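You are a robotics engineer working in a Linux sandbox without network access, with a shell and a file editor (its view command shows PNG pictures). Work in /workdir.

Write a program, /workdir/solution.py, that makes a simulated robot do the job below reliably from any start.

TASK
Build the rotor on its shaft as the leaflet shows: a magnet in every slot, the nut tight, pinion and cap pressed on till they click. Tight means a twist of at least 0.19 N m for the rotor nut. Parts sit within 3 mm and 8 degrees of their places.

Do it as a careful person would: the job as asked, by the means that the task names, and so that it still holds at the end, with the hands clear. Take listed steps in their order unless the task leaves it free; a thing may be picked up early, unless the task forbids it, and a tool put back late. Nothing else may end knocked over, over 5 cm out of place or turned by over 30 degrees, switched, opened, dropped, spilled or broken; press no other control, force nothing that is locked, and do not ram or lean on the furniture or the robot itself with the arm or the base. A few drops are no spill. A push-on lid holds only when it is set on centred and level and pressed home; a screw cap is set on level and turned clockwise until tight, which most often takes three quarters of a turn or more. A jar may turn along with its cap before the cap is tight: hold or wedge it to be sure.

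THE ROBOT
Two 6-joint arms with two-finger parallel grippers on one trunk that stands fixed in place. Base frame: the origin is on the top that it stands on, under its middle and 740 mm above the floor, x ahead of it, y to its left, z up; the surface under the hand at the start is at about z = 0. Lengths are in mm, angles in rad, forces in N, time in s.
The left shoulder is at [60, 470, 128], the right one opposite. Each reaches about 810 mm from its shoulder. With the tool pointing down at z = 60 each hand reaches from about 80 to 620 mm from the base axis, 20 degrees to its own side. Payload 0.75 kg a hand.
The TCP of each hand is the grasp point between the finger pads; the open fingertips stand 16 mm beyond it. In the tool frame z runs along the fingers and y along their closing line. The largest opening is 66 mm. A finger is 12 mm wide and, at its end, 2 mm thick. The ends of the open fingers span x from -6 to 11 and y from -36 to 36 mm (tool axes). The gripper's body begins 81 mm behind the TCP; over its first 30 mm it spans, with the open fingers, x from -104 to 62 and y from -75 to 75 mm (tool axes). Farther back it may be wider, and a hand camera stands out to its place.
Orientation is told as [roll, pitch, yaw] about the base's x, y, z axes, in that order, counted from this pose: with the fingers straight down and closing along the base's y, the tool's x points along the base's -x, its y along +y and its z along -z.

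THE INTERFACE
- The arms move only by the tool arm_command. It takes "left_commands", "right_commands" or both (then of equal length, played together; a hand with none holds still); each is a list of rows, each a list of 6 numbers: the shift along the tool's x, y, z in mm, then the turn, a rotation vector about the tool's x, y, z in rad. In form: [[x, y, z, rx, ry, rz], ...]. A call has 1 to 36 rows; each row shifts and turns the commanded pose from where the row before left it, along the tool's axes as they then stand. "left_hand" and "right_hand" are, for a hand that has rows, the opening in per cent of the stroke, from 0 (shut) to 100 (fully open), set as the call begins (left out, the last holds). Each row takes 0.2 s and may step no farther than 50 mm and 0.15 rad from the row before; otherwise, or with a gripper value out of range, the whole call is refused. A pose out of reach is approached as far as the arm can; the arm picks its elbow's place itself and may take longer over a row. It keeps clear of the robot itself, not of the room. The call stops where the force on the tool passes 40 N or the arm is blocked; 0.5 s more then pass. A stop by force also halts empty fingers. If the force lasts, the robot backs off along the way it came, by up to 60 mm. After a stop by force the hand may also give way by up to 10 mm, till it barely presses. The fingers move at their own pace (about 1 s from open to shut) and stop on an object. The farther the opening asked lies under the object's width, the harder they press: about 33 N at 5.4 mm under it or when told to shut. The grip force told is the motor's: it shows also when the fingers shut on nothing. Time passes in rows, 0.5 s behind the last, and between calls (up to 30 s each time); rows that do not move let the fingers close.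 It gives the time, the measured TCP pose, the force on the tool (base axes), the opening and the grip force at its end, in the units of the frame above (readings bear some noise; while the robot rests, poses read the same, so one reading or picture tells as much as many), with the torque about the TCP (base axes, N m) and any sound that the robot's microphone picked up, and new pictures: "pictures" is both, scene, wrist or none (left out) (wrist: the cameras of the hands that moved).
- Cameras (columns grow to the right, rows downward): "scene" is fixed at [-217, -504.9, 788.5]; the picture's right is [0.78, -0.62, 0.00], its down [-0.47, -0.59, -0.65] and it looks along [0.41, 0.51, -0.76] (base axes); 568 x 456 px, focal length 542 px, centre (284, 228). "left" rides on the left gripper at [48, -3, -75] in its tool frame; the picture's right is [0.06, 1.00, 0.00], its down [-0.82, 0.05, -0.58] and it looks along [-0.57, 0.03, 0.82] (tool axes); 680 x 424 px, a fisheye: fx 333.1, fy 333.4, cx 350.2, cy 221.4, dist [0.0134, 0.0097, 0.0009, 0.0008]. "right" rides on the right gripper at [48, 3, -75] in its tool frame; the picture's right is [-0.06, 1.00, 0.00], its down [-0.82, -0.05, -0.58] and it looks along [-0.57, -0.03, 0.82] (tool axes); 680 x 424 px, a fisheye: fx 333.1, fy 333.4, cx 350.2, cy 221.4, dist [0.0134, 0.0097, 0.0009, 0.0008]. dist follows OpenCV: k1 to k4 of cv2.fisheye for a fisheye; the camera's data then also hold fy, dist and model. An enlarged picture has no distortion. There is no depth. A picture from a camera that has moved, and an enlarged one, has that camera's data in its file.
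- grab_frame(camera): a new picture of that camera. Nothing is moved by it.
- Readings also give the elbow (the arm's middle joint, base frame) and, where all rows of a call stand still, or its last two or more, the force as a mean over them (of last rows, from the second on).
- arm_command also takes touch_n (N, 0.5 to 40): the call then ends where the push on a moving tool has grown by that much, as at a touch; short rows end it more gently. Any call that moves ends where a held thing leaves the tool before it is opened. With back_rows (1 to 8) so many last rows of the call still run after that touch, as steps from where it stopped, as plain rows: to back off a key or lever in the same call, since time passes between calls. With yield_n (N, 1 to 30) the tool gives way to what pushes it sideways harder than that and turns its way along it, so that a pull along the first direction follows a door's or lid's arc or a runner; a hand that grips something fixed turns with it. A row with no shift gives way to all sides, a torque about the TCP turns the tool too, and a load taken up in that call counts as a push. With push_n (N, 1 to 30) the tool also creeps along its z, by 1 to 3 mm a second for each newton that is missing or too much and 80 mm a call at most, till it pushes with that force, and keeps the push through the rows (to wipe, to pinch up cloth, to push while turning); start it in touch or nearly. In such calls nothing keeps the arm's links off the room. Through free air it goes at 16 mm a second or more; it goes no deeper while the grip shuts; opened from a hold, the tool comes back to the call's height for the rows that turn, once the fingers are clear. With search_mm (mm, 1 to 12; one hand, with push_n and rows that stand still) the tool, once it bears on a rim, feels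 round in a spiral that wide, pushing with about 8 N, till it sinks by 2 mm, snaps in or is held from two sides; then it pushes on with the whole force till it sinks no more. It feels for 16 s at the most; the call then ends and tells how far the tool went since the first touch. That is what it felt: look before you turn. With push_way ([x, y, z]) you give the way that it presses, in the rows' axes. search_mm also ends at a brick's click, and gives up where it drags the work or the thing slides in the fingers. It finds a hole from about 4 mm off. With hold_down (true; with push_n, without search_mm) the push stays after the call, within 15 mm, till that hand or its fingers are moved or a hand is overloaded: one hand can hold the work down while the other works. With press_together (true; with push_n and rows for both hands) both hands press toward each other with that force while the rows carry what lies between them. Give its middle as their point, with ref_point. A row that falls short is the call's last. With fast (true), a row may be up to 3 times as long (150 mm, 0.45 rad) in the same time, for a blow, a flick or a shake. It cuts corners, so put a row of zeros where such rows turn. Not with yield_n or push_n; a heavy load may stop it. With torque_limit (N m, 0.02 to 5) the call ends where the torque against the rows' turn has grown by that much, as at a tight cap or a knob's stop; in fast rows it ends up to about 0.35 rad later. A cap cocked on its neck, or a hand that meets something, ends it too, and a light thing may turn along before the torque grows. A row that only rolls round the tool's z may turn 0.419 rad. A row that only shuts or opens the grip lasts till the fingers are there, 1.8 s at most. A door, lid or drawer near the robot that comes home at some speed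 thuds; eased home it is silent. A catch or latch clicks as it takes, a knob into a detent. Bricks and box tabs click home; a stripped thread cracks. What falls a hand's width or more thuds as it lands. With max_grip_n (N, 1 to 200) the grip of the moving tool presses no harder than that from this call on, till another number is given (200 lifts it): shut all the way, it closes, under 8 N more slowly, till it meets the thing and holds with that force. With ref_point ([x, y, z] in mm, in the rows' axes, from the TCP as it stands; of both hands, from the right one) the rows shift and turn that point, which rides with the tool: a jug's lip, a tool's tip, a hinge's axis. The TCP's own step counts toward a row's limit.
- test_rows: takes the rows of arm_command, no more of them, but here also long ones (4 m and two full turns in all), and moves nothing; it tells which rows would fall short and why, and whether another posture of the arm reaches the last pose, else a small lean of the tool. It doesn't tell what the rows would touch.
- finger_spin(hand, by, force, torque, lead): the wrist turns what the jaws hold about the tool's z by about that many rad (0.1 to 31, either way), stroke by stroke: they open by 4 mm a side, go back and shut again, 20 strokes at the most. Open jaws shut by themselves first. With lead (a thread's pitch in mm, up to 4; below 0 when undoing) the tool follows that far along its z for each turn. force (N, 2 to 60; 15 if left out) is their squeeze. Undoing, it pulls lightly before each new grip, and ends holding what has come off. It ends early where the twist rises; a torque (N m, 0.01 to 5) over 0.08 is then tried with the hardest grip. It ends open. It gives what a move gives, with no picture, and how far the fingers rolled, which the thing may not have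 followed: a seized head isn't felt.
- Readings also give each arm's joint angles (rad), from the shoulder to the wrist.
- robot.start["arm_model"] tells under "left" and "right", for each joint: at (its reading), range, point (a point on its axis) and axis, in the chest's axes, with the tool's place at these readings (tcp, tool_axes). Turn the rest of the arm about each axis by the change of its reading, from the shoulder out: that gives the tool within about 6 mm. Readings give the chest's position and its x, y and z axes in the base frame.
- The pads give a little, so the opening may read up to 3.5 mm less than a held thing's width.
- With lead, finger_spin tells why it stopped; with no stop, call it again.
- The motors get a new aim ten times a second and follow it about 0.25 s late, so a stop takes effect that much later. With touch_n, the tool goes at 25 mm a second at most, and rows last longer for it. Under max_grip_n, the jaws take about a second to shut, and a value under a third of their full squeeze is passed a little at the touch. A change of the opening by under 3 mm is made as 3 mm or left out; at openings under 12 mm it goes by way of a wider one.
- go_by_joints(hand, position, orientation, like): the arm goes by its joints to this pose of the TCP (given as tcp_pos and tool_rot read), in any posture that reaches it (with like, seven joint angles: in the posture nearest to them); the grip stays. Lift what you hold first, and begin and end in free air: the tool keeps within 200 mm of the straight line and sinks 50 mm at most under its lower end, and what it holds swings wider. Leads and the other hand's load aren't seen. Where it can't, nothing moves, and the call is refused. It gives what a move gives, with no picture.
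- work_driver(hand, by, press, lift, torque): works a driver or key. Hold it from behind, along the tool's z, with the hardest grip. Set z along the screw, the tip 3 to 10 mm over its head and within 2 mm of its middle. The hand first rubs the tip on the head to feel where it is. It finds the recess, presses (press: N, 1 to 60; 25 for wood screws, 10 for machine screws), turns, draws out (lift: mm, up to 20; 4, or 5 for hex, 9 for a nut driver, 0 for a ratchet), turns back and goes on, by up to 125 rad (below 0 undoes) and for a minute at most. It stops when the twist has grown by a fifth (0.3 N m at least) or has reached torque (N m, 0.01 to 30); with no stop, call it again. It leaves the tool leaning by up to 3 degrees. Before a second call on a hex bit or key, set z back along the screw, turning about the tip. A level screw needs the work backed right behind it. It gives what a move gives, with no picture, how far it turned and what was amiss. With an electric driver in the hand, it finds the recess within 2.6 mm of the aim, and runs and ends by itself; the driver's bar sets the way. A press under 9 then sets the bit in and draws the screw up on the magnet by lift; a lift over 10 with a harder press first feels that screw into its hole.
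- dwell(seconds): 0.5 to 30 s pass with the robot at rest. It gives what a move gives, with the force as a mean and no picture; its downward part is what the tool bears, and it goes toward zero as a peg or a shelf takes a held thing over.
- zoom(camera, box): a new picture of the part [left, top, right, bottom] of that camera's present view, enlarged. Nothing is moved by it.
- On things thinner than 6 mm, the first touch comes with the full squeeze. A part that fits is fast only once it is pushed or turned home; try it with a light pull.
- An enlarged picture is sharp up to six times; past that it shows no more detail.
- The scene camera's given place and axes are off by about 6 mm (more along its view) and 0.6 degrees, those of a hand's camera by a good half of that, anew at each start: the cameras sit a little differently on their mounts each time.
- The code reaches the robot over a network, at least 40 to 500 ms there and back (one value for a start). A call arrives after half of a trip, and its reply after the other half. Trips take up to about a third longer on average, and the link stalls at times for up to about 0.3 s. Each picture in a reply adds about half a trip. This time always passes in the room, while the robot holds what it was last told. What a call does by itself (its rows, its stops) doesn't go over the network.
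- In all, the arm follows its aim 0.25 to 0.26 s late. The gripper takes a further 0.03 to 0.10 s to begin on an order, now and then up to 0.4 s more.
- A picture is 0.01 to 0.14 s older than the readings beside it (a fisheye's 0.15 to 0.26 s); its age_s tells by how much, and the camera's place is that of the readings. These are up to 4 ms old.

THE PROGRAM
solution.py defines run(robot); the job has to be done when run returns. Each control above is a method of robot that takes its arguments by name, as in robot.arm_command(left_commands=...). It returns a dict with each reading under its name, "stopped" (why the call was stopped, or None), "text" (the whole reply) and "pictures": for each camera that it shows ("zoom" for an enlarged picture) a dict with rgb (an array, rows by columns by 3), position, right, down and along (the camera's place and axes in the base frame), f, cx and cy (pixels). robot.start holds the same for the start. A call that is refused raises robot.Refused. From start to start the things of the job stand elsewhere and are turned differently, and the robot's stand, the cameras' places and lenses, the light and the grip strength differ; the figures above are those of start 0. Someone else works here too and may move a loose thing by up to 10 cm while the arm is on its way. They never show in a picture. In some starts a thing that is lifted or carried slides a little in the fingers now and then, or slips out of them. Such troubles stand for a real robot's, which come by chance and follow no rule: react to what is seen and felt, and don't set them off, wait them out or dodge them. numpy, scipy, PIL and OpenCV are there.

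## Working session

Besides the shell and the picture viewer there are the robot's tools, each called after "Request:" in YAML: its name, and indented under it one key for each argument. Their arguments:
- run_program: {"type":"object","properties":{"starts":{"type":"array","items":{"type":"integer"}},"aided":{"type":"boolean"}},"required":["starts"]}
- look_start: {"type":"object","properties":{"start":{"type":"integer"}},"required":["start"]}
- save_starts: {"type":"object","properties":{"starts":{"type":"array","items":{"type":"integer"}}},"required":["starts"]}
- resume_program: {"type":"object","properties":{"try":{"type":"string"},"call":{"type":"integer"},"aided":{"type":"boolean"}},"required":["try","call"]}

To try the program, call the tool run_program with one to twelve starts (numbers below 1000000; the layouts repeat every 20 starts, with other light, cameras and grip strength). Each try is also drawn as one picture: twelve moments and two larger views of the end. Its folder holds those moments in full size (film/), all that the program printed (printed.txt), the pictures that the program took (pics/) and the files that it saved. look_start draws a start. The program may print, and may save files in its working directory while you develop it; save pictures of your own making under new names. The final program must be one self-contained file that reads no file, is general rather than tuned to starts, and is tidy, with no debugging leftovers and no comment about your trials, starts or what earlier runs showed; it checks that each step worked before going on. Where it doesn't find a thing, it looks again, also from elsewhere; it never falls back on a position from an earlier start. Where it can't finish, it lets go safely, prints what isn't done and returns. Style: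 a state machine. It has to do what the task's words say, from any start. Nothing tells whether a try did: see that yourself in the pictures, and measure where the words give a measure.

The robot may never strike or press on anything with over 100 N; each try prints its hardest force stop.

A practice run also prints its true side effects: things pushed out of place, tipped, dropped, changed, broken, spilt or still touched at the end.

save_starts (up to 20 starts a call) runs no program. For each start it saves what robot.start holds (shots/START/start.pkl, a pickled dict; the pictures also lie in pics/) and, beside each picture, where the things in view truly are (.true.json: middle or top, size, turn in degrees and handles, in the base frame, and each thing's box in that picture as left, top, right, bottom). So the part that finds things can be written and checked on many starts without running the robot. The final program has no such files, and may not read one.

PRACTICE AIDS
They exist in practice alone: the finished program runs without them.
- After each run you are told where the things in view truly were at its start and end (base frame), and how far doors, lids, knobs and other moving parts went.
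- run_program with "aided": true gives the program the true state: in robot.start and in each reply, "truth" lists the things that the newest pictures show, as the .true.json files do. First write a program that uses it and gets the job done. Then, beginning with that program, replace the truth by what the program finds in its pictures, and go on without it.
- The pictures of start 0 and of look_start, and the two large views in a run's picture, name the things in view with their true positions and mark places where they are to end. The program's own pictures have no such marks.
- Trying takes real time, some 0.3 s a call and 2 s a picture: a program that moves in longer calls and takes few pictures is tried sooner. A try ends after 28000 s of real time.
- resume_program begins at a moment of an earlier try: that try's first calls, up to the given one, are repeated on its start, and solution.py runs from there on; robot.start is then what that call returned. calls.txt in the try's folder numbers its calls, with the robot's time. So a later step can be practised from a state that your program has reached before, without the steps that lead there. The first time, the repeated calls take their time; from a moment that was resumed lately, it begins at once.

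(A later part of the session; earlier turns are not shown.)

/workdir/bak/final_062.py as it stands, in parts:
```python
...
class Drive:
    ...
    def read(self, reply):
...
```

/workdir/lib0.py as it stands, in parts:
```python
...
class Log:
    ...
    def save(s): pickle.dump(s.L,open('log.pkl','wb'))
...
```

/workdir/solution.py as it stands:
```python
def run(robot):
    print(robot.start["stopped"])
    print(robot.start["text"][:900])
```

Request:
resume_program:
  try: "062_start152"
  call: 49

```text
start 152: the program ran to its end; ended at 112 s after 0 calls; force stops 0; side effects: none; picture: runs/063_start152/film.png
truly, at the start (base frame, mm): brass end ring middle [25.0, 187.0, 4.0], turned -143.0 degrees; brass end ring middle [117.0, 228.0, 4.0], turned -173.0 degrees; slotted rotor core middle [202.0, 158.0, 10.0], turned 162.0 degrees; slotted rotor core middle [259.0, 329.0, 10.0], turned -168.0 degrees; rotor magnet middle [109.0, -117.0, 16.0], turned -117.0 degrees; rotor magnet middle [93.0, -150.0, 16.0], turned -117.0 degrees; rotor magnet middle [76.0, -182.0, 16.0], turned -117.0 degrees; rotor magnet middle [60.0, -214.0, 16.0], turned -117.0 degrees; rotor magnet middle [43.0, -246.0, 16.0], turned -117.0 degrees; rotor magnet middle [27.0, -278.0, 16.0], turned -117.0 degrees; rotor magnet middle [168.0, -148.0, 16.0], turned -117.0 degrees; rotor magnet middle [151.0, -180.0, 16.0], turned -117.0 degrees; rotor magnet middle [135.0, -212.0, 16.0], turned -117.0 degrees; rotor magnet middle [119.0, -244.0, 16.0], turned -117.0 degrees; rotor magnet middle [102.0, -276.0, 16.0], turned -117.0 degrees; rotor magnet middle [86.0, -308.0, 16.0], turned -117.0 degrees
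truly, at the end (base frame, mm): brass end ring middle [25.0, 187.0, 4.0], turned -143.0 degrees; brass end ring middle [118.0, 229.0, 4.0], turned -173.0 degrees; slotted rotor core middle [202.0, 158.0, 10.0], turned 162.0 degrees; slotted rotor core middle [259.0, 329.0, 10.0], turned -168.0 degrees; rotor magnet middle [109.0, -117.0, 16.0], turned -117.0 degrees; rotor magnet middle [93.0, -150.0, 16.0], turned -117.0 degrees; rotor magnet middle [76.0, -182.0, 16.0], turned -117.0 degrees; rotor magnet middle [60.0, -214.0, 16.0], turned -117.0 degrees; rotor magnet middle [43.0, -246.0, 16.0], turned -117.0 degrees; rotor magnet middle [27.0, -278.0, 16.0], turned -117.0 degrees; rotor magnet middle [168.0, -148.0, 16.0], turned -117.0 degrees; rotor magnet middle [151.0, -180.0, 16.0], turned -117.0 degrees; rotor magnet middle [135.0, -212.0, 16.0], turned -117.0 degrees; rotor magnet middle [119.0, -244.0, 16.0], turned -117.0 degrees; rotor magnet middle [102.0, -276.0, 16.0], turned -117.0 degrees; rotor magnet middle [86.0, -308.0, 16.0], turned -117.0 degrees
stopped in row 5 (left hand): the held thing left the tool; the commanded pose is now the measured one
clock: 111.5
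left_tcp_pos: [120.9, 228.7, 105.6]
left_tool_rot: [0.014, -0.012, -0.147]
left_wrist_force: [-1.2, 1.0, 2.1]
left_ft_torque: [0.1, -0.01, -0.03]
left_width: 0.0
left_gripper_force: 25.8
left_joint angles: [1.337, -0.264, 0.0, 2.276, -0.017, 1.14, 1.196]
left_elbow: [54.9, 490.0, 433.1]
right_tcp_pos: [239.6, -389.5, 280.1]
right_tool_rot: [-0.049, 0.046, 1.562]
right_wrist_force: [0.4, 0.6, -0.1]
right_ft_torque: [0.03, 0.01, 0.03]
right_width: 66.0
right_gripper_force: 0.0
right_joint angles: [0.485, -0.532, 0.0, 1.894, -0.065, 1.759, -1.093]
right_elbow: [-30.0, -517.1, 417.1]
left joints allow a turn about the tool's z of: [4.189, -1.745]
chest position: [0.0, 0.1, 128.0]
chest axes: [[1.0, 0.0, 0.0], [0.0, 1.0, 0.0], [0.0, 0.0, 1.0]]
stopped in row 5 (left hand): the held thing left the tool; the commanded pose is now the measured one
```

Request:
resume_program:
  try: "062_start158"
  call: 50

```text
start 158: the program ran to its end; ended at 117 s after 0 calls; force stops 0; side effects: none; picture: runs/064_start158/film.png
truly, at the start (base frame, mm): brass end ring middle [19.0, 150.0, 4.0], turned -175.0 degrees; brass end ring middle [61.0, 257.0, 4.0], turned 164.0 degrees; slotted rotor core middle [91.0, 41.0, 10.0], turned -175.0 degrees; slotted rotor core middle [161.0, 170.0, 10.0], turned -154.0 degrees; rotor magnet middle [27.0, -124.0, 16.0], turned -59.0 degrees; rotor magnet middle [46.0, -155.0, 16.0], turned -59.0 degrees; rotor magnet middle [64.0, -186.0, 16.0], turned -59.0 degrees; rotor magnet middle [83.0, -217.0, 16.0], turned -59.0 degrees; rotor magnet middle [101.0, -247.0, 16.0], turned -59.0 degrees; rotor magnet middle [120.0, -278.0, 16.0], turned -59.0 degrees; rotor magnet middle [83.0, -90.0, 16.0], turned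 -59.0 degrees; rotor magnet middle [102.0, -121.0, 16.0], turned -59.0 degrees; rotor magnet middle [121.0, -152.0, 16.0], turned -59.0 degrees; rotor magnet middle [139.0, -183.0, 16.0], turned -59.0 degrees; rotor magnet middle [158.0, -213.0, 16.0], turned -59.0 degrees; rotor magnet middle [176.0, -244.0, 16.0], turned -59.0 degrees
truly, at the end (base frame, mm): brass end ring middle [180.0, 143.0, 20.0], turned -152.0 degrees; brass end ring middle [61.0, 257.0, 4.0], turned 164.0 degrees; slotted rotor core middle [91.0, 41.0, 10.0], turned -175.0 degrees; slotted rotor core middle [162.0, 171.0, 10.0], turned -155.0 degrees; rotor magnet middle [27.0, -124.0, 16.0], turned -59.0 degrees; rotor magnet middle [46.0, -155.0, 16.0], turned -59.0 degrees; rotor magnet middle [64.0, -186.0, 16.0], turned -59.0 degrees; rotor magnet middle [83.0, -217.0, 16.0], turned -59.0 degrees; rotor magnet middle [101.0, -247.0, 16.0], turned -59.0 degrees; rotor magnet middle [120.0, -278.0, 16.0], turned -59.0 degrees; rotor magnet middle [83.0, -90.0, 16.0], turned -59.0 degrees; rotor magnet middle [102.0, -121.0, 16.0], turned -59.0 degrees; rotor magnet middle [121.0, -152.0, 16.0], turned -59.0 degrees; rotor magnet middle [139.0, -183.0, 16.0], turned -59.0 degrees; rotor magnet middle [158.0, -213.0, 16.0], turned -59.0 degrees; rotor magnet middle [176.0, -244.0, 16.0], turned -59.0 degrees
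stopped in row 16 (left hand): the held thing left the tool; the commanded pose is now the measured one
clock: 116.5
left_tcp_pos: [195.9, 141.5, 156.4]
left_tool_rot: [-0.037, -0.014, -0.424]
left_wrist_force: [0.7, -3.6, 1.2]
left_ft_torque: [0.22, -0.02, -0.01]
left_width: 0.0
left_gripper_force: 19.6
left_joint angles: [1.169, -0.007, 0.0, 1.822, 0.017, 1.292, 0.738]
left_elbow: [81.9, 417.1, 428.1]
right_tcp_pos: [223.2, -378.5, 281.4]
right_tool_rot: [0.021, -0.018, 1.581]
right_wrist_force: [-0.3, -0.1, 0.3]
right_ft_torque: [-0.03, 0.0, -0.02]
right_width: 66.0
right_gripper_force: 0.1
right_joint angles: [0.485, -0.541, 0.0, 1.894, 0.024, 1.801, -1.091]
right_elbow: [-32.2, -518.0, 415.8]
left joints allow a turn about the tool's z of: [3.665, -2.269]
chest position: [-0.1, -0.0, 128.0]
chest axes: [[1.0, 0.0, 0.0], [0.0, 1.0, 0.0], [0.0, 0.0, 1.0]]
stopped in row 16 (left hand): the held thing left the tool; the commanded pose is now the measured one
```

```bash
cd /workdir; cp bak/final_062.py solution.py; md5sum solution.py; wc -l solution.py; python3 -c "import ast;ast.parse(open('solution.py').read())"
```

```text
7bf3a4a0c490a9d79abd01ea5dc791cf  solution.py
1780 solution.py
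```

Request:
run_program:
  starts: [160,161,162,163,164,165,166,167,168,169,170,171]

```text
start 160: the program ran to its end; ended at 1161 s after 577 calls; force stops 0; side effects: none; picture: runs/065_start160/film.png
truly, at the start (base frame, mm): brass end ring middle [183.0, 150.0, 4.0], turned -164.0 degrees; brass end ring middle [60.0, 237.0, 4.0], turned 163.0 degrees; slotted rotor core middle [183.0, 59.0, 10.0], turned 154.0 degrees; slotted rotor core middle [212.0, 240.0, 10.0], turned -141.0 degrees; rotor magnet middle [44.0, -91.0, 16.0], turned -92.0 degrees; rotor magnet middle [43.0, -127.0, 16.0], turned -92.0 degrees; rotor magnet middle [42.0, -163.0, 16.0], turned -92.0 degrees; rotor magnet middle [41.0, -199.0, 16.0], turned -92.0 degrees; rotor magnet middle [40.0, -235.0, 16.0], turned -92.0 degrees; rotor magnet middle [38.0, -271.0, 16.0], turned -92.0 degrees; rotor magnet middle [110.0, -93.0, 16.0], turned -92.0 degrees; rotor magnet middle [109.0, -129.0, 16.0], turned -92.0 degrees; rotor magnet middle [108.0, -165.0, 16.0], turned -92.0 degrees; rotor magnet middle [107.0, -201.0, 16.0], turned -92.0 degrees; rotor magnet middle [106.0, -237.0, 16.0], turned -92.0 degrees; rotor magnet middle [104.0, -273.0, 16.0], turned -92.0 degrees
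truly, at the end (base frame, mm): brass end ring middle [200.0, -60.0, 50.0], turned 178.0 degrees; brass end ring middle [200.0, -60.0, 98.0], turned 180.0 degrees; slotted rotor core middle [200.0, -60.0, 84.0], turned 177.0 degrees; slotted rotor core middle [200.0, -60.0, 64.0], turned 178.0 degrees; rotor magnet middle [182.0, -49.0, 64.0], turned 148.0 degrees; rotor magnet middle [200.0, -39.0, 64.0], turned 88.0 degrees; rotor magnet middle [218.0, -50.0, 64.0], turned 28.0 degrees; rotor magnet middle [217.0, -71.0, 64.0], turned -32.0 degrees; rotor magnet middle [199.0, -81.0, 64.0], turned -92.0 degrees; rotor magnet middle [181.0, -70.0, 64.0], turned -152.0 degrees; rotor magnet middle [182.0, -49.0, 84.0], turned -33.0 degrees; rotor magnet middle [200.0, -39.0, 84.0], turned 87.0 degrees; rotor magnet middle [218.0, -50.0, 84.0], turned 27.0 degrees; rotor magnet middle [217.0, -72.0, 84.0], turned -33.0 degrees; rotor magnet middle [198.0, -81.0, 84.0], turned -93.0 degrees; rotor magnet middle [181.0, -69.0, 84.0], turned -153.0 degrees
The nut is tightened with 0.42 N m.
The pinion is pressed on; its click was heard.
The cap is pressed on; its click was heard.

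start 161: the program ran to its end; ended at 1280 s after 669 calls; force stops 0; side effects: none; picture: runs/065_start161/film.png
truly, at the start (base frame, mm): brass end ring middle [40.0, 95.0, 4.0], turned -160.0 degrees; brass end ring middle [41.0, 322.0, 4.0], turned 154.0 degrees; slotted rotor core middle [153.0, 143.0, 10.0], turned -172.0 degrees; slotted rotor core middle [251.0, 319.0, 10.0], turned -179.0 degrees; rotor magnet middle [63.0, -90.0, 16.0], turned -81.0 degrees; rotor magnet middle [68.0, -126.0, 16.0], turned -81.0 degrees; rotor magnet middle [73.0, -161.0, 16.0], turned -81.0 degrees; rotor magnet middle [79.0, -197.0, 16.0], turned -81.0 degrees; rotor magnet middle [84.0, -233.0, 16.0], turned -81.0 degrees; rotor magnet middle [89.0, -268.0, 16.0], turned -81.0 degrees; rotor magnet middle [128.0, -80.0, 16.0], turned -81.0 degrees; rotor magnet middle [133.0, -116.0, 16.0], turned -81.0 degrees; rotor magnet middle [138.0, -152.0, 16.0], turned -81.0 degrees; rotor magnet middle [144.0, -187.0, 16.0], turned -81.0 degrees; rotor magnet middle [149.0, -223.0, 16.0], turned -81.0 degrees; rotor magnet middle [154.0, -259.0, 16.0], turned -81.0 degrees
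truly, at the end (base frame, mm): brass end ring middle [200.0, 40.0, 50.0], turned 178.0 degrees; brass end ring middle [200.0, 40.0, 98.0], turned 178.0 degrees; slotted rotor core middle [200.0, 40.0, 64.0], turned 176.0 degrees; slotted rotor core middle [200.0, 40.0, 84.0], turned 178.0 degrees; rotor magnet middle [182.0, 51.0, 84.0], turned -32.0 degrees; rotor magnet middle [201.0, 61.0, 84.0], turned 89.0 degrees; rotor magnet middle [218.0, 50.0, 84.0], turned 27.0 degrees; rotor magnet middle [217.0, 29.0, 84.0], turned -32.0 degrees; rotor magnet middle [198.0, 19.0, 84.0], turned -92.0 degrees; rotor magnet middle [181.0, 30.0, 84.0], turned -153.0 degrees; pinion bearing middle [200.0, 40.0, 133.0], turned 3.0 degrees; rotor nut middle [200.0, 40.0, 107.0], turned -162.0 degrees; sun pinion middle [200.0, 40.0, 124.0], turned -180.0 degrees; retaining cap middle [200.0, 40.0, 145.0], turned 157.0 degrees; magnet comb middle [109.0, -174.0, 6.0], turned -82.0 degrees; pinion block middle [274.0, -86.0, 10.0], turned -85.0 degrees
The nut is tightened with 0.40 N m.
The pinion is pressed on; its click was heard.
The cap is pressed on; its click was heard.

start 162: the program ran to its end; ended at 1302 s after 619 calls; force stops 0; side effects: none; picture: runs/065_start162/film.png
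truly, at the start (base frame, mm): brass end ring middle [16.0, 126.0, 4.0], turned -161.0 degrees; brass end ring middle [83.0, 298.0, 4.0], turned 138.0 degrees; slotted rotor core middle [178.0, 178.0, 10.0], turned 161.0 degrees; slotted rotor core middle [177.0, 312.0, 10.0], turned 176.0 degrees; rotor magnet middle [118.0, -85.0, 16.0], turned -103.0 degrees; rotor magnet middle [110.0, -120.0, 16.0], turned -103.0 degrees; rotor magnet middle [102.0, -155.0, 16.0], turned -103.0 degrees; rotor magnet middle [94.0, -190.0, 16.0], turned -103.0 degrees; rotor magnet middle [86.0, -225.0, 16.0], turned -103.0 degrees; rotor magnet middle [78.0, -261.0, 16.0], turned -103.0 degrees; rotor magnet middle [182.0, -100.0, 16.0], turned -103.0 degrees; rotor magnet middle [174.0, -135.0, 16.0], turned -103.0 degrees; rotor magnet middle [166.0, -170.0, 16.0], turned -103.0 degrees; rotor magnet middle [158.0, -205.0, 16.0], turned -103.0 degrees; rotor magnet middle [150.0, -240.0, 16.0], turned -103.0 degrees; rotor magnet middle [142.0, -275.0, 16.0], turned -103.0 degrees
truly, at the end (base frame, mm): brass end ring middle [200.0, 40.0, 50.0], turned 178.0 degrees; brass end ring middle [200.0, 40.0, 98.0], turned 178.0 degrees; slotted rotor core middle [200.0, 40.0, 64.0], turned 179.0 degrees; slotted rotor core middle [200.0, 40.0, 84.0], turned 178.0 degrees; rotor magnet middle [182.0, 51.0, 64.0], turned 149.0 degrees; rotor magnet middle [200.0, 61.0, 64.0], turned 87.0 degrees; rotor magnet middle [218.0, 50.0, 64.0], turned 27.0 degrees; rotor magnet middle [217.0, 29.0, 64.0], turned -33.0 degrees; rotor magnet middle [199.0, 19.0, 64.0], turned -93.0 degrees; rotor magnet middle [181.0, 30.0, 64.0], turned -153.0 degrees; rotor magnet middle [182.0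, 51.0, 84.0], turned 148.0 degrees; rotor magnet middle [201.0, 61.0, 84.0], turned 88.0 degrees; rotor magnet middle [218.0, 50.0, 84.0], turned 28.0 degrees; rotor magnet middle [217.0, 29.0, 84.0], turned -32.0 degrees; rotor magnet middle [199.0, 19.0, 84.0], turned -92.0 degrees; rotor magnet middle [181.0, 30.0, 84.0], turned -152.0 degrees
The nut is tightened with 0.39 N m.
The pinion is pressed on; its click was heard.
The cap is pressed on; its click was heard.

start 163: the program ran to its end; ended at 1368 s after 626 calls; force stops 0; side effects: none; picture: runs/065_start163/film.png
truly, at the start (base frame, mm): brass end ring middle [45.0, 106.0, 4.0], turned -130.0 degrees; brass end ring middle [18.0, 242.0, 4.0], turned 160.0 degrees; slotted rotor core middle [183.0, 148.0, 10.0], turned -176.0 degrees; slotted rotor core middle [201.0, 276.0, 10.0], turned -129.0 degrees; rotor magnet middle [23.0, -92.0, 16.0], turned -93.0 degrees; rotor magnet middle [21.0, -128.0, 16.0], turned -93.0 degrees; rotor magnet middle [19.0, -163.0, 16.0], turned -93.0 degrees; rotor magnet middle [17.0, -199.0, 16.0], turned -93.0 degrees; rotor magnet middle [15.0, -235.0, 16.0], turned -93.0 degrees; rotor magnet middle [13.0, -271.0, 16.0], turned -93.0 degrees; rotor magnet middle [89.0, -95.0, 16.0], turned -93.0 degrees; rotor magnet middle [87.0, -131.0, 16.0], turned -93.0 degrees; rotor magnet middle [85.0, -167.0, 16.0], turned -93.0 degrees; rotor magnet middle [83.0, -203.0, 16.0], turned -93.0 degrees; rotor magnet middle [81.0, -239.0, 16.0], turned -93.0 degrees; rotor magnet middle [79.0, -275.0, 16.0], turned -93.0 degrees
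truly, at the end (base frame, mm): brass end ring middle [200.0, 40.0, 50.0], turned 178.0 degrees; brass end ring middle [200.0, 40.0, 98.0], turned 180.0 degrees; slotted rotor core middle [200.0, 40.0, 64.0], turned 178.0 degrees; slotted rotor core middle [200.0, 40.0, 84.0], turned 177.0 degrees; rotor magnet middle [218.0, 50.0, 64.0], turned 28.0 degrees; rotor magnet middle [217.0, 29.0, 64.0], turned -33.0 degrees; rotor magnet middle [199.0, 19.0, 64.0], turned -92.0 degrees; rotor magnet middle [181.0, 30.0, 64.0], turned -152.0 degrees; rotor magnet middle [182.0, 51.0, 84.0], turned 148.0 degrees; rotor magnet middle [201.0, 61.0, 84.0], turned 88.0 degrees; rotor magnet middle [218.0, 49.0, 84.0], turned 28.0 degrees; rotor magnet middle [217.0, 29.0, 84.0], turned -33.0 degrees; rotor magnet middle [199.0, 19.0, 84.0], turned -91.0 degrees; rotor magnet middle [181.0, 30.0, 84.0], turned -153.0 degrees; pinion bearing middle [200.0, 40.0, 133.0], turned -51.0 degrees; rotor nut middle [200.0, 40.0, 107.0], turned 35.0 degrees
The nut is tightened with 0.43 N m.
The pinion is pressed on; its click was heard.
The cap is pressed on; its click was heard.

start 164: the program ran to its end; ended at 1324 s after 743 calls; force stops 0; side effects: none; picture: runs/065_start164/film.png
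truly, at the start (base frame, mm): brass end ring middle [99.0, 107.0, 4.0], turned -178.0 degrees; brass end ring middle [61.0, 265.0, 4.0], turned 163.0 degrees; slotted rotor core middle [198.0, 203.0, 10.0], turned -167.0 degrees; slotted rotor core middle [178.0, 294.0, 10.0], turned -173.0 degrees; rotor magnet middle [113.0, -47.0, 16.0], turned -97.0 degrees; rotor magnet middle [108.0, -83.0, 16.0], turned -97.0 degrees; rotor magnet middle [104.0, -119.0, 16.0], turned -97.0 degrees; rotor magnet middle [100.0, -154.0, 16.0], turned -97.0 degrees; rotor magnet middle [96.0, -190.0, 16.0], turned -97.0 degrees; rotor magnet middle [91.0, -226.0, 16.0], turned -97.0 degrees; rotor magnet middle [178.0, -55.0, 16.0], turned -97.0 degrees; rotor magnet middle [174.0, -91.0, 16.0], turned -97.0 degrees; rotor magnet middle [170.0, -126.0, 16.0], turned -97.0 degrees; rotor magnet middle [165.0, -162.0, 16.0], turned -97.0 degrees; rotor magnet middle [161.0, -198.0, 16.0], turned -97.0 degrees; rotor magnet middle [157.0, -234.0, 16.0], turned -97.0 degrees
truly, at the end (base frame, mm): brass end ring middle [200.0, 40.0, 50.0], turned 177.0 degrees; brass end ring middle [200.0, 40.0, 98.0], turned -180.0 degrees; slotted rotor core middle [200.0, 40.0, 64.0], turned 177.0 degrees; slotted rotor core middle [200.0, 40.0, 84.0], turned 177.0 degrees; rotor magnet middle [183.0, 51.0, 64.0], turned 147.0 degrees; rotor magnet middle [202.0, 60.0, 64.0], turned 87.0 degrees; rotor magnet middle [219.0, 49.0, 64.0], turned 27.0 degrees; rotor magnet middle [218.0, 29.0, 64.0], turned -32.0 degrees; rotor magnet middle [182.0, 31.0, 64.0], turned -153.0 degrees; rotor magnet middle [182.0, 51.0, 84.0], turned -33.0 degrees; rotor magnet middle [202.0, 61.0, 84.0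], turned 87.0 degrees; rotor magnet middle [219.0, 49.0, 84.0], turned 27.0 degrees; rotor magnet middle [218.0, 28.0, 84.0], turned -33.0 degrees; rotor magnet middle [199.0, 19.0, 84.0], turned -93.0 degrees; rotor magnet middle [181.0, 30.0, 84.0], turned -154.0 degrees; pinion bearing middle [200.0, 40.0, 133.0], turned -17.0 degrees
The nut is tightened with 0.38 N m.
The pinion is pressed on; its click was heard.
The cap is pressed on; its click was heard.

start 165: the program ran to its end; ended at 1143 s after 573 calls; force stops 0; side effects: none; picture: runs/065_start165/film.png
truly, at the start (base frame, mm): brass end ring middle [59.0, 198.0, 4.0], turned -136.0 degrees; brass end ring middle [75.0, 321.0, 4.0], turned 138.0 degrees; slotted rotor core middle [69.0, 96.0, 10.0], turned 167.0 degrees; slotted rotor core middle [186.0, 289.0, 10.0], turned -136.0 degrees; rotor magnet middle [93.0, -107.0, 16.0], turned -84.0 degrees; rotor magnet middle [97.0, -143.0, 16.0], turned -84.0 degrees; rotor magnet middle [101.0, -178.0, 16.0], turned -84.0 degrees; rotor magnet middle [105.0, -214.0, 16.0], turned -84.0 degrees; rotor magnet middle [109.0, -250.0, 16.0], turned -84.0 degrees; rotor magnet middle [112.0, -286.0, 16.0], turned -84.0 degrees; rotor magnet middle [158.0, -100.0, 16.0], turned -84.0 degrees; rotor magnet middle [162.0, -135.0, 16.0], turned -84.0 degrees; rotor magnet middle [166.0, -171.0, 16.0], turned -84.0 degrees; rotor magnet middle [170.0, -207.0, 16.0], turned -84.0 degrees; rotor magnet middle [174.0, -243.0, 16.0], turned -84.0 degrees; rotor magnet middle [178.0, -279.0, 16.0], turned -84.0 degrees
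truly, at the end (base frame, mm): brass end ring middle [200.0, 40.0, 98.0], turned 177.0 degrees; brass end ring middle [200.0, 40.0, 50.0], turned 178.0 degrees; slotted rotor core middle [200.0, 40.0, 64.0], turned 179.0 degrees; slotted rotor core middle [200.0, 40.0, 84.0], turned -179.0 degrees; rotor magnet middle [182.0, 50.0, 64.0], turned -31.0 degrees; rotor magnet middle [200.0, 61.0, 64.0], turned 89.0 degrees; rotor magnet middle [218.0, 50.0, 64.0], turned 29.0 degrees; rotor magnet middle [218.0, 29.0, 64.0], turned -31.0 degrees; rotor magnet middle [200.0, 19.0, 64.0], turned -92.0 degrees; rotor magnet middle [182.0, 30.0, 64.0], turned -152.0 degrees; rotor magnet middle [181.0, 50.0, 84.0], turned -28.0 degrees; rotor magnet middle [199.0, 61.0, 84.0], turned 91.0 degrees; rotor magnet middle [217.0, 51.0, 84.0], turned 31.0 degrees; rotor magnet middle [218.0, 30.0, 84.0], turned -29.0 degrees; rotor magnet middle [200.0, 20.0, 84.0], turned -89.0 degrees; rotor magnet middle [182.0, 29.0, 84.0], turned -149.0 degrees
The nut is tightened with 0.42 N m.
The pinion is pressed on; its click was heard.
The cap is pressed on; its click was heard.

start 166: the program ran to its end; ended at 1224 s after 598 calls; force stops 0; side effects: none; picture: runs/065_start166/film.png
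truly, at the start (base frame, mm): brass end ring middle [58.0, 150.0, 4.0], turned -149.0 degrees; brass end ring middle [63.0, 311.0, 4.0], turned 140.0 degrees; slotted rotor core middle [103.0, 63.0, 10.0], turned 168.0 degrees; slotted rotor core middle [193.0, 181.0, 10.0], turned -135.0 degrees; rotor magnet middle [23.0, -97.0, 16.0], turned -86.0 degrees; rotor magnet middle [26.0, -133.0, 16.0], turned -86.0 degrees; rotor magnet middle [28.0, -169.0, 16.0], turned -86.0 degrees; rotor magnet middle [30.0, -205.0, 16.0], turned -86.0 degrees; rotor magnet middle [33.0, -241.0, 16.0], turned -86.0 degrees; rotor magnet middle [35.0, -277.0, 16.0], turned -86.0 degrees; rotor magnet middle [89.0, -93.0, 16.0], turned -86.0 degrees; rotor magnet middle [91.0, -129.0, 16.0], turned -86.0 degrees; rotor magnet middle [94.0, -165.0, 16.0], turned -86.0 degrees; rotor magnet middle [96.0, -201.0, 16.0], turned -86.0 degrees; rotor magnet middle [99.0, -237.0, 16.0], turned -86.0 degrees; rotor magnet middle [101.0, -273.0, 16.0], turned -86.0 degrees
truly, at the end (base frame, mm): brass end ring middle [200.0, 40.0, 98.0], turned 178.0 degrees; brass end ring middle [200.0, 40.0, 50.0], turned 179.0 degrees; slotted rotor core middle [200.0, 40.0, 84.0], turned 178.0 degrees; slotted rotor core middle [200.0, 40.0, 64.0], turned 180.0 degrees; rotor magnet middle [183.0, 51.0, 84.0], turned 148.0 degrees; rotor magnet middle [201.0, 61.0, 84.0], turned 88.0 degrees; rotor magnet middle [219.0, 50.0, 84.0], turned 27.0 degrees; rotor magnet middle [218.0, 29.0, 84.0], turned -32.0 degrees; rotor magnet middle [199.0, 19.0, 84.0], turned -92.0 degrees; rotor magnet middle [182.0, 30.0, 84.0], turned -151.0 degrees; pinion bearing middle [200.0, 40.0, 133.0], turned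 -13.0 degrees; rotor nut middle [200.0, 40.0, 107.0], turned 97.0 degrees; sun pinion middle [200.0, 40.0, 124.0], turned -180.0 degrees; retaining cap middle [200.0, 40.0, 145.0], turned 137.0 degrees; magnet comb middle [62.0, -185.0, 6.0], turned -86.0 degrees; pinion block middle [265.0, -93.0, 10.0], turned -99.0 degrees
The nut is tightened with 0.38 N m.
The pinion is pressed on; its click was heard.
The cap is pressed on; its click was heard.

start 167: the program ran to its end; ended at 1408 s after 644 calls; force stops 0; side effects: none; picture: runs/065_start167/film.png
truly, at the start (base frame, mm): brass end ring middle [22.0, 117.0, 4.0], turned -172.0 degrees; brass end ring middle [33.0, 268.0, 4.0], turned 166.0 degrees; slotted rotor core middle [150.0, 156.0, 10.0], turned -173.0 degrees; slotted rotor core middle [176.0, 287.0, 10.0], turned -165.0 degrees; rotor magnet middle [21.0, -125.0, 16.0], turned -79.0 degrees; rotor magnet middle [28.0, -161.0, 16.0], turned -79.0 degrees; rotor magnet middle [35.0, -196.0, 16.0], turned -79.0 degrees; rotor magnet middle [41.0, -231.0, 16.0], turned -79.0 degrees; rotor magnet middle [48.0, -267.0, 16.0], turned -79.0 degrees; rotor magnet middle [55.0, -302.0, 16.0], turned -79.0 degrees; rotor magnet middle [86.0, -113.0, 16.0], turned -79.0 degrees; rotor magnet middle [93.0, -148.0, 16.0], turned -79.0 degrees; rotor magnet middle [99.0, -184.0, 16.0], turned -79.0 degrees; rotor magnet middle [106.0, -219.0, 16.0], turned -79.0 degrees; rotor magnet middle [113.0, -254.0, 16.0], turned -79.0 degrees; rotor magnet middle [120.0, -290.0, 16.0], turned -79.0 degrees
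truly, at the end (base frame, mm): brass end ring middle [150.0, -10.0, 50.0], turned 178.0 degrees; brass end ring middle [150.0, -10.0, 98.0], turned 177.0 degrees; slotted rotor core middle [150.0, -10.0, 64.0], turned 179.0 degrees; slotted rotor core middle [150.0, -10.0, 84.0], turned 176.0 degrees; pinion bearing middle [150.0, -10.0, 133.0], turned -21.0 degrees; rotor nut middle [150.0, -10.0, 107.0], turned 95.0 degrees; sun pinion middle [150.0, -10.0, 124.0], turned 46.0 degrees; retaining cap middle [150.0, -10.0, 145.0], turned -156.0 degrees; magnet comb middle [70.0, -208.0, 6.0], turned -79.0 degrees; pinion block middle [206.0, -116.0, 10.0], turned -111.0 degrees; leaflet middle [414.0, -99.0, 133.0], turned -108.0 degrees; rotor shaft middle [150.0, -10.0, 63.0], turned 179.0 degrees
The nut is tightened with 0.41 N m.
The pinion is pressed on; its click was heard.
The cap is pressed on; its click was heard.

start 168: the program ran to its end; ended at 1221 s after 592 calls; force stops 1, the hardest at 40 N; side effects: none; picture: runs/065_start168/film.png
truly, at the start (base frame, mm): brass end ring middle [32.0, 192.0, 4.0], turned -151.0 degrees; brass end ring middle [49.0, 297.0, 4.0], turned 171.0 degrees; slotted rotor core middle [164.0, 184.0, 10.0], turned 168.0 degrees; slotted rotor core middle [192.0, 302.0, 10.0], turned -163.0 degrees; rotor magnet middle [58.0, -85.0, 16.0], turned -88.0 degrees; rotor magnet middle [60.0, -121.0, 16.0], turned -88.0 degrees; rotor magnet middle [61.0, -157.0, 16.0], turned -88.0 degrees; rotor magnet middle [63.0, -193.0, 16.0], turned -88.0 degrees; rotor magnet middle [64.0, -229.0, 16.0], turned -88.0 degrees; rotor magnet middle [66.0, -265.0, 16.0], turned -88.0 degrees; rotor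 magnet middle [124.0, -82.0, 16.0], turned -88.0 degrees; rotor magnet middle [125.0, -118.0, 16.0], turned -88.0 degrees; rotor magnet middle [127.0, -154.0, 16.0], turned -88.0 degrees; rotor magnet middle [129.0, -190.0, 16.0], turned -88.0 degrees; rotor magnet middle [130.0, -226.0, 16.0], turned -88.0 degrees; rotor magnet middle [132.0, -262.0, 16.0], turned -88.0 degrees
truly, at the end (base frame, mm): brass end ring middle [200.0, 40.0, 50.0], turned 178.0 degrees; brass end ring middle [200.0, 40.0, 98.0], turned 178.0 degrees; slotted rotor core middle [200.0, 40.0, 84.0], turned -179.0 degrees; slotted rotor core middle [200.0, 40.0, 64.0], turned -179.0 degrees; rotor magnet middle [181.0, 50.0, 64.0], turned -28.0 degrees; rotor magnet middle [200.0, 62.0, 64.0], turned -89.0 degrees; rotor magnet middle [217.0, 51.0, 64.0], turned 30.0 degrees; rotor magnet middle [218.0, 30.0, 64.0], turned -30.0 degrees; rotor magnet middle [200.0, 19.0, 64.0], turned -89.0 degrees; rotor magnet middle [182.0, 29.0, 64.0], turned -150.0 degrees; rotor magnet middle [182.0, 51.0, 84.0], turned -29.0 degrees; rotor magnet middle [199.0, 62.0, 84.0], turned 91.0 degrees; rotor magnet middle [218.0, 51.0, 84.0], turned 31.0 degrees; rotor magnet middle [218.0, 30.0, 84.0], turned -29.0 degrees; rotor magnet middle [200.0, 20.0, 84.0], turned -89.0 degrees; rotor magnet middle [182.0, 29.0, 84.0], turned -150.0 degrees
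The nut is tightened with 0.38 N m.
The pinion is pressed on; its click was heard.
The cap is pressed on; its click was heard.

start 169: the program ran to its end; ended at 1326 s after 613 calls; force stops 0; side effects: none; picture: runs/065_start169/film.png
truly, at the start (base frame, mm): brass end ring middle [22.0, 118.0, 4.0], turned -126.0 degrees; brass end ring middle [81.0, 235.0, 4.0], turned -179.0 degrees; slotted rotor core middle [195.0, 187.0, 10.0], turned 143.0 degrees; slotted rotor core middle [229.0, 328.0, 10.0], turned -164.0 degrees; rotor magnet middle [109.0, -111.0, 16.0], turned -112.0 degrees; rotor magnet middle [96.0, -145.0, 16.0], turned -112.0 degrees; rotor magnet middle [82.0, -178.0, 16.0], turned -112.0 degrees; rotor magnet middle [69.0, -211.0, 16.0], turned -112.0 degrees; rotor magnet middle [55.0, -245.0, 16.0], turned -112.0 degrees; rotor magnet middle [42.0, -278.0, 16.0], turned -112.0 degrees; rotor magnet middle [170.0, -136.0, 16.0], turned -112.0 degrees; rotor magnet middle [157.0, -169.0, 16.0], turned -112.0 degrees; rotor magnet middle [144.0, -203.0, 16.0], turned -112.0 degrees; rotor magnet middle [130.0, -236.0, 16.0], turned -112.0 degrees; rotor magnet middle [117.0, -269.0, 16.0], turned -112.0 degrees; rotor magnet middle [103.0, -303.0, 16.0], turned -112.0 degrees
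truly, at the end (base frame, mm): brass end ring middle [200.0, 40.0, 50.0], turned 178.0 degrees; brass end ring middle [200.0, 40.0, 98.0], turned 179.0 degrees; slotted rotor core middle [201.0, 40.0, 64.0], turned 174.0 degrees; slotted rotor core middle [200.0, 40.0, 84.0], turned 177.0 degrees; rotor magnet middle [184.0, 52.0, 64.0], turned 144.0 degrees; rotor magnet middle [203.0, 61.0, 64.0], turned -94.0 degrees; rotor magnet middle [220.0, 49.0, 64.0], turned -155.0 degrees; rotor magnet middle [217.0, 27.0, 64.0], turned -35.0 degrees; rotor magnet middle [198.0, 19.0, 64.0], turned -95.0 degrees; rotor magnet middle [182.0, 31.0, 64.0], turned -155.0 degrees; rotor magnet middle [183.0, 51.0, 84.0], turned 147.0 degrees; rotor magnet middle [202.0, 61.0, 84.0], turned 87.0 degrees; rotor magnet middle [219.0, 50.0, 84.0], turned 29.0 degrees; rotor magnet middle [218.0, 29.0, 84.0], turned -34.0 degrees; rotor magnet middle [199.0, 19.0, 84.0], turned -92.0 degrees; rotor magnet middle [182.0, 30.0, 84.0], turned -151.0 degrees
The nut is tightened with 0.40 N m.
The pinion is pressed on; its click was heard.
The cap is pressed on; its click was heard.

start 170: the program ran to its end; ended at 1317 s after 616 calls; force stops 0; side effects: none; picture: runs/065_start170/film.png
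truly, at the start (base frame, mm): brass end ring middle [30.0, 148.0, 4.0], turned -164.0 degrees; brass end ring middle [69.0, 320.0, 4.0], turned 118.0 degrees; slotted rotor core middle [191.0, 166.0, 10.0], turned 133.0 degrees; slotted rotor core middle [192.0, 299.0, 10.0], turned -158.0 degrees; rotor magnet middle [35.0, -100.0, 16.0], turned -86.0 degrees; rotor magnet middle [37.0, -136.0, 16.0], turned -86.0 degrees; rotor magnet middle [40.0, -171.0, 16.0], turned -86.0 degrees; rotor magnet middle [42.0, -207.0, 16.0], turned -86.0 degrees; rotor magnet middle [44.0, -243.0, 16.0], turned -86.0 degrees; rotor magnet middle [47.0, -279.0, 16.0], turned -86.0 degrees; rotor magnet middle [101.0, -95.0, 16.0], turned -86.0 degrees; rotor magnet middle [103.0, -131.0, 16.0], turned -86.0 degrees; rotor magnet middle [105.0, -167.0, 16.0], turned -86.0 degrees; rotor magnet middle [108.0, -203.0, 16.0], turned -86.0 degrees; rotor magnet middle [110.0, -239.0, 16.0], turned -86.0 degrees; rotor magnet middle [113.0, -275.0, 16.0], turned -86.0 degrees
truly, at the end (base frame, mm): brass end ring middle [200.0, 40.0, 98.0], turned 177.0 degrees; brass end ring middle [200.0, 40.0, 50.0], turned 178.0 degrees; slotted rotor core middle [200.0, 40.0, 64.0], turned 178.0 degrees; slotted rotor core middle [200.0, 40.0, 84.0], turned 178.0 degrees; rotor magnet middle [200.0, 61.0, 64.0], turned -92.0 degrees; rotor magnet middle [218.0, 50.0, 64.0], turned 28.0 degrees; rotor magnet middle [217.0, 30.0, 64.0], turned -32.0 degrees; rotor magnet middle [199.0, 20.0, 64.0], turned -92.0 degrees; rotor magnet middle [181.0, 31.0, 64.0], turned -151.0 degrees; rotor magnet middle [182.0, 51.0, 84.0], turned 148.0 degrees; rotor magnet middle [200.0, 61.0, 84.0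], turned 88.0 degrees; rotor magnet middle [218.0, 49.0, 84.0], turned 28.0 degrees; rotor magnet middle [217.0, 29.0, 84.0], turned -32.0 degrees; rotor magnet middle [198.0, 19.0, 84.0], turned -93.0 degrees; rotor magnet middle [182.0, 51.0, 64.0], turned 148.0 degrees; pinion bearing middle [200.0, 40.0, 133.0], turned -48.0 degrees
The nut is tightened with 0.39 N m.
The pinion is pressed on; its click was heard.
The cap is pressed on; its click was heard.

start 171: the program ran to its end; ended at 1104 s after 583 calls; force stops 0; side effects: none; picture: runs/065_start171/film.png
truly, at the start (base frame, mm): brass end ring middle [42.0, 151.0, 4.0], turned -131.0 degrees; brass end ring middle [102.0, 290.0, 4.0], turned 132.0 degrees; slotted rotor core middle [181.0, 186.0, 10.0], turned 170.0 degrees; slotted rotor core middle [227.0, 340.0, 10.0], turned 172.0 degrees; rotor magnet middle [74.0, -94.0, 16.0], turned -99.0 degrees; rotor magnet middle [68.0, -130.0, 16.0], turned -99.0 degrees; rotor magnet middle [63.0, -166.0, 16.0], turned -99.0 degrees; rotor magnet middle [57.0, -201.0, 16.0], turned -99.0 degrees; rotor magnet middle [52.0, -237.0, 16.0], turned -99.0 degrees; rotor magnet middle [46.0, -272.0, 16.0], turned -99.0 degrees; rotor magnet middle [139.0, -104.0, 16.0], turned -99.0 degrees; rotor magnet middle [133.0, -140.0, 16.0], turned -99.0 degrees; rotor magnet middle [128.0, -176.0, 16.0], turned -99.0 degrees; rotor magnet middle [122.0, -211.0, 16.0], turned -99.0 degrees; rotor magnet middle [117.0, -247.0, 16.0], turned -99.0 degrees; rotor magnet middle [112.0, -282.0, 16.0], turned -99.0 degrees
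truly, at the end (base frame, mm): brass end ring middle [201.0, 40.0, 50.0], turned 180.0 degrees; brass end ring middle [200.0, 40.0, 98.0], turned 177.0 degrees; slotted rotor core middle [200.0, 40.0, 64.0], turned 179.0 degrees; slotted rotor core middle [200.0, 40.0, 84.0], turned 179.0 degrees; rotor magnet middle [182.0, 51.0, 64.0], turned 149.0 degrees; rotor magnet middle [201.0, 61.0, 64.0], turned 89.0 degrees; rotor magnet middle [219.0, 50.0, 64.0], turned 29.0 degrees; rotor magnet middle [218.0, 29.0, 64.0], turned -33.0 degrees; rotor magnet middle [181.0, 30.0, 64.0], turned -152.0 degrees; rotor magnet middle [181.0, 51.0, 84.0], turned 149.0 degrees; rotor magnet middle [200.0, 61.0, 84.0], turned 89.0 degrees; rotor magnet middle [218.0, 50.0, 84.0], turned 29.0 degrees; rotor magnet middle [218.0, 29.0, 84.0], turned -31.0 degrees; rotor magnet middle [199.0, 19.0, 84.0], turned -91.0 degrees; rotor magnet middle [181.0, 30.0, 84.0], turned -151.0 degrees; pinion bearing middle [200.0, 40.0, 133.0], turned 8.0 degrees
The nut is tightened with 0.40 N m.
The pinion is pressed on; its click was heard.
The cap is pressed on; its click was heard.
```

```bash
cd /workdir; python3 - <<'E'
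import glob,os,json
import numpy as np
from PIL import Image, ImageDraw
W=200
M=Image.new('RGB',(W*9,W*8))
for j,s in enumerate(range(160,172)):
    d=f'runs/065_start{s}'
    L=[l.split() for l in open(d+'/calls.txt')]
    fs=[f for f in sorted(glob.glob(d+'/pics/*.png')) if int(os.path.basename(f)[:3])>0]
    wide=[i for i,f in enumerate(fs) if 'zoom' not in f]
    print(s,'rescans',[os.path.basename(fs[i])[:3] for i in wide[8::4]],'re-anchor after look',[int(L[i-1][0]) for i,l in enumerate(L) if l[3]=='go_by_joints' and i>30 and L[i-2][3]=='zoom'])
    zs=[f for f in fs if 'zoom' in f]
    st=[]
    for f in zs:
        a=np.asarray(Image.open(f).convert('RGB').resize((64,64))).astype(float)
        r,g,b=a[...,0],a[...,1],a[...,2]
        st.append((((r>1.6*g)&(r>1.6*b)&(r>60)).mean(),((g>1.2*r)&(g>1.05*b)).mean()))
    st=np.array(st)
    red=st[:,0]>0.35
    ends=[i for i in range(len(zs)-1) if red[i] and not red[i+1]]
    picks=[]
    for e,nxt in zip(ends,ends[1:]+[len(zs)]):
        k=next((i for i in range(e+1,nxt) if st[i,1]>0.6),None)
        if k is not None: picks.append(k)
    print('   tray visits',len(ends),[os.path.basename(zs[k])[:3] for k in picks])
    show=[]
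    for k in (picks[0],picks[-1]):
        show+= [zs[k-1],zs[k+2]]
    show.append(zs[-1])
    ims=[Image.open(f).convert('RGB') for f in show]
    e=Image.open(sorted(glob.glob(d+'/film/*.png'))[-1]).convert('RGB'); w,h=e.size
    ims.append(e.crop((int(w*.3),int(h*.25),int(w*.89),int(h*.98))))
    for q,im in enumerate(ims):
        im.thumbnail((W,W),Image.LANCZOS); ImageDraw.Draw(im).text((2,2),f'{s}.{q}',fill=(255,255,0))
        n=j*6+q
        M.paste(im,((n%9)*W,(n//9)*W))
M.save('/tmp/a.png')
E
```

```text
160 rescans [] re-anchor after look []
   tray visits 12 ['237', '380']
161 rescans ['109', '305', '491'] re-anchor after look [258]
   tray visits 12 ['296', '469']
162 rescans [] re-anchor after look []
   tray visits 12 ['252', '422']
163 rescans ['093'] re-anchor after look []
   tray visits 12 ['287', '471']
164 rescans ['260'] re-anchor after look []
   tray visits 12 ['257', '608']
165 rescans [] re-anchor after look []
   tray visits 12 ['254', '412']
166 rescans ['462'] re-anchor after look []
   tray visits 12 ['276', '452']
167 rescans ['282', '492'] re-anchor after look []
   tray visits 12 ['280', '463']
168 rescans ['068'] re-anchor after look []
   tray visits 12 ['261', '407']
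169 rescans [] re-anchor after look []
   tray visits 12 ['266', '447']
170 rescans ['072', '278'] re-anchor after look [49]
   tray visits 12 ['313', '485']
171 rescans ['276'] re-anchor after look []
   tray visits 12 ['274', '444']
```

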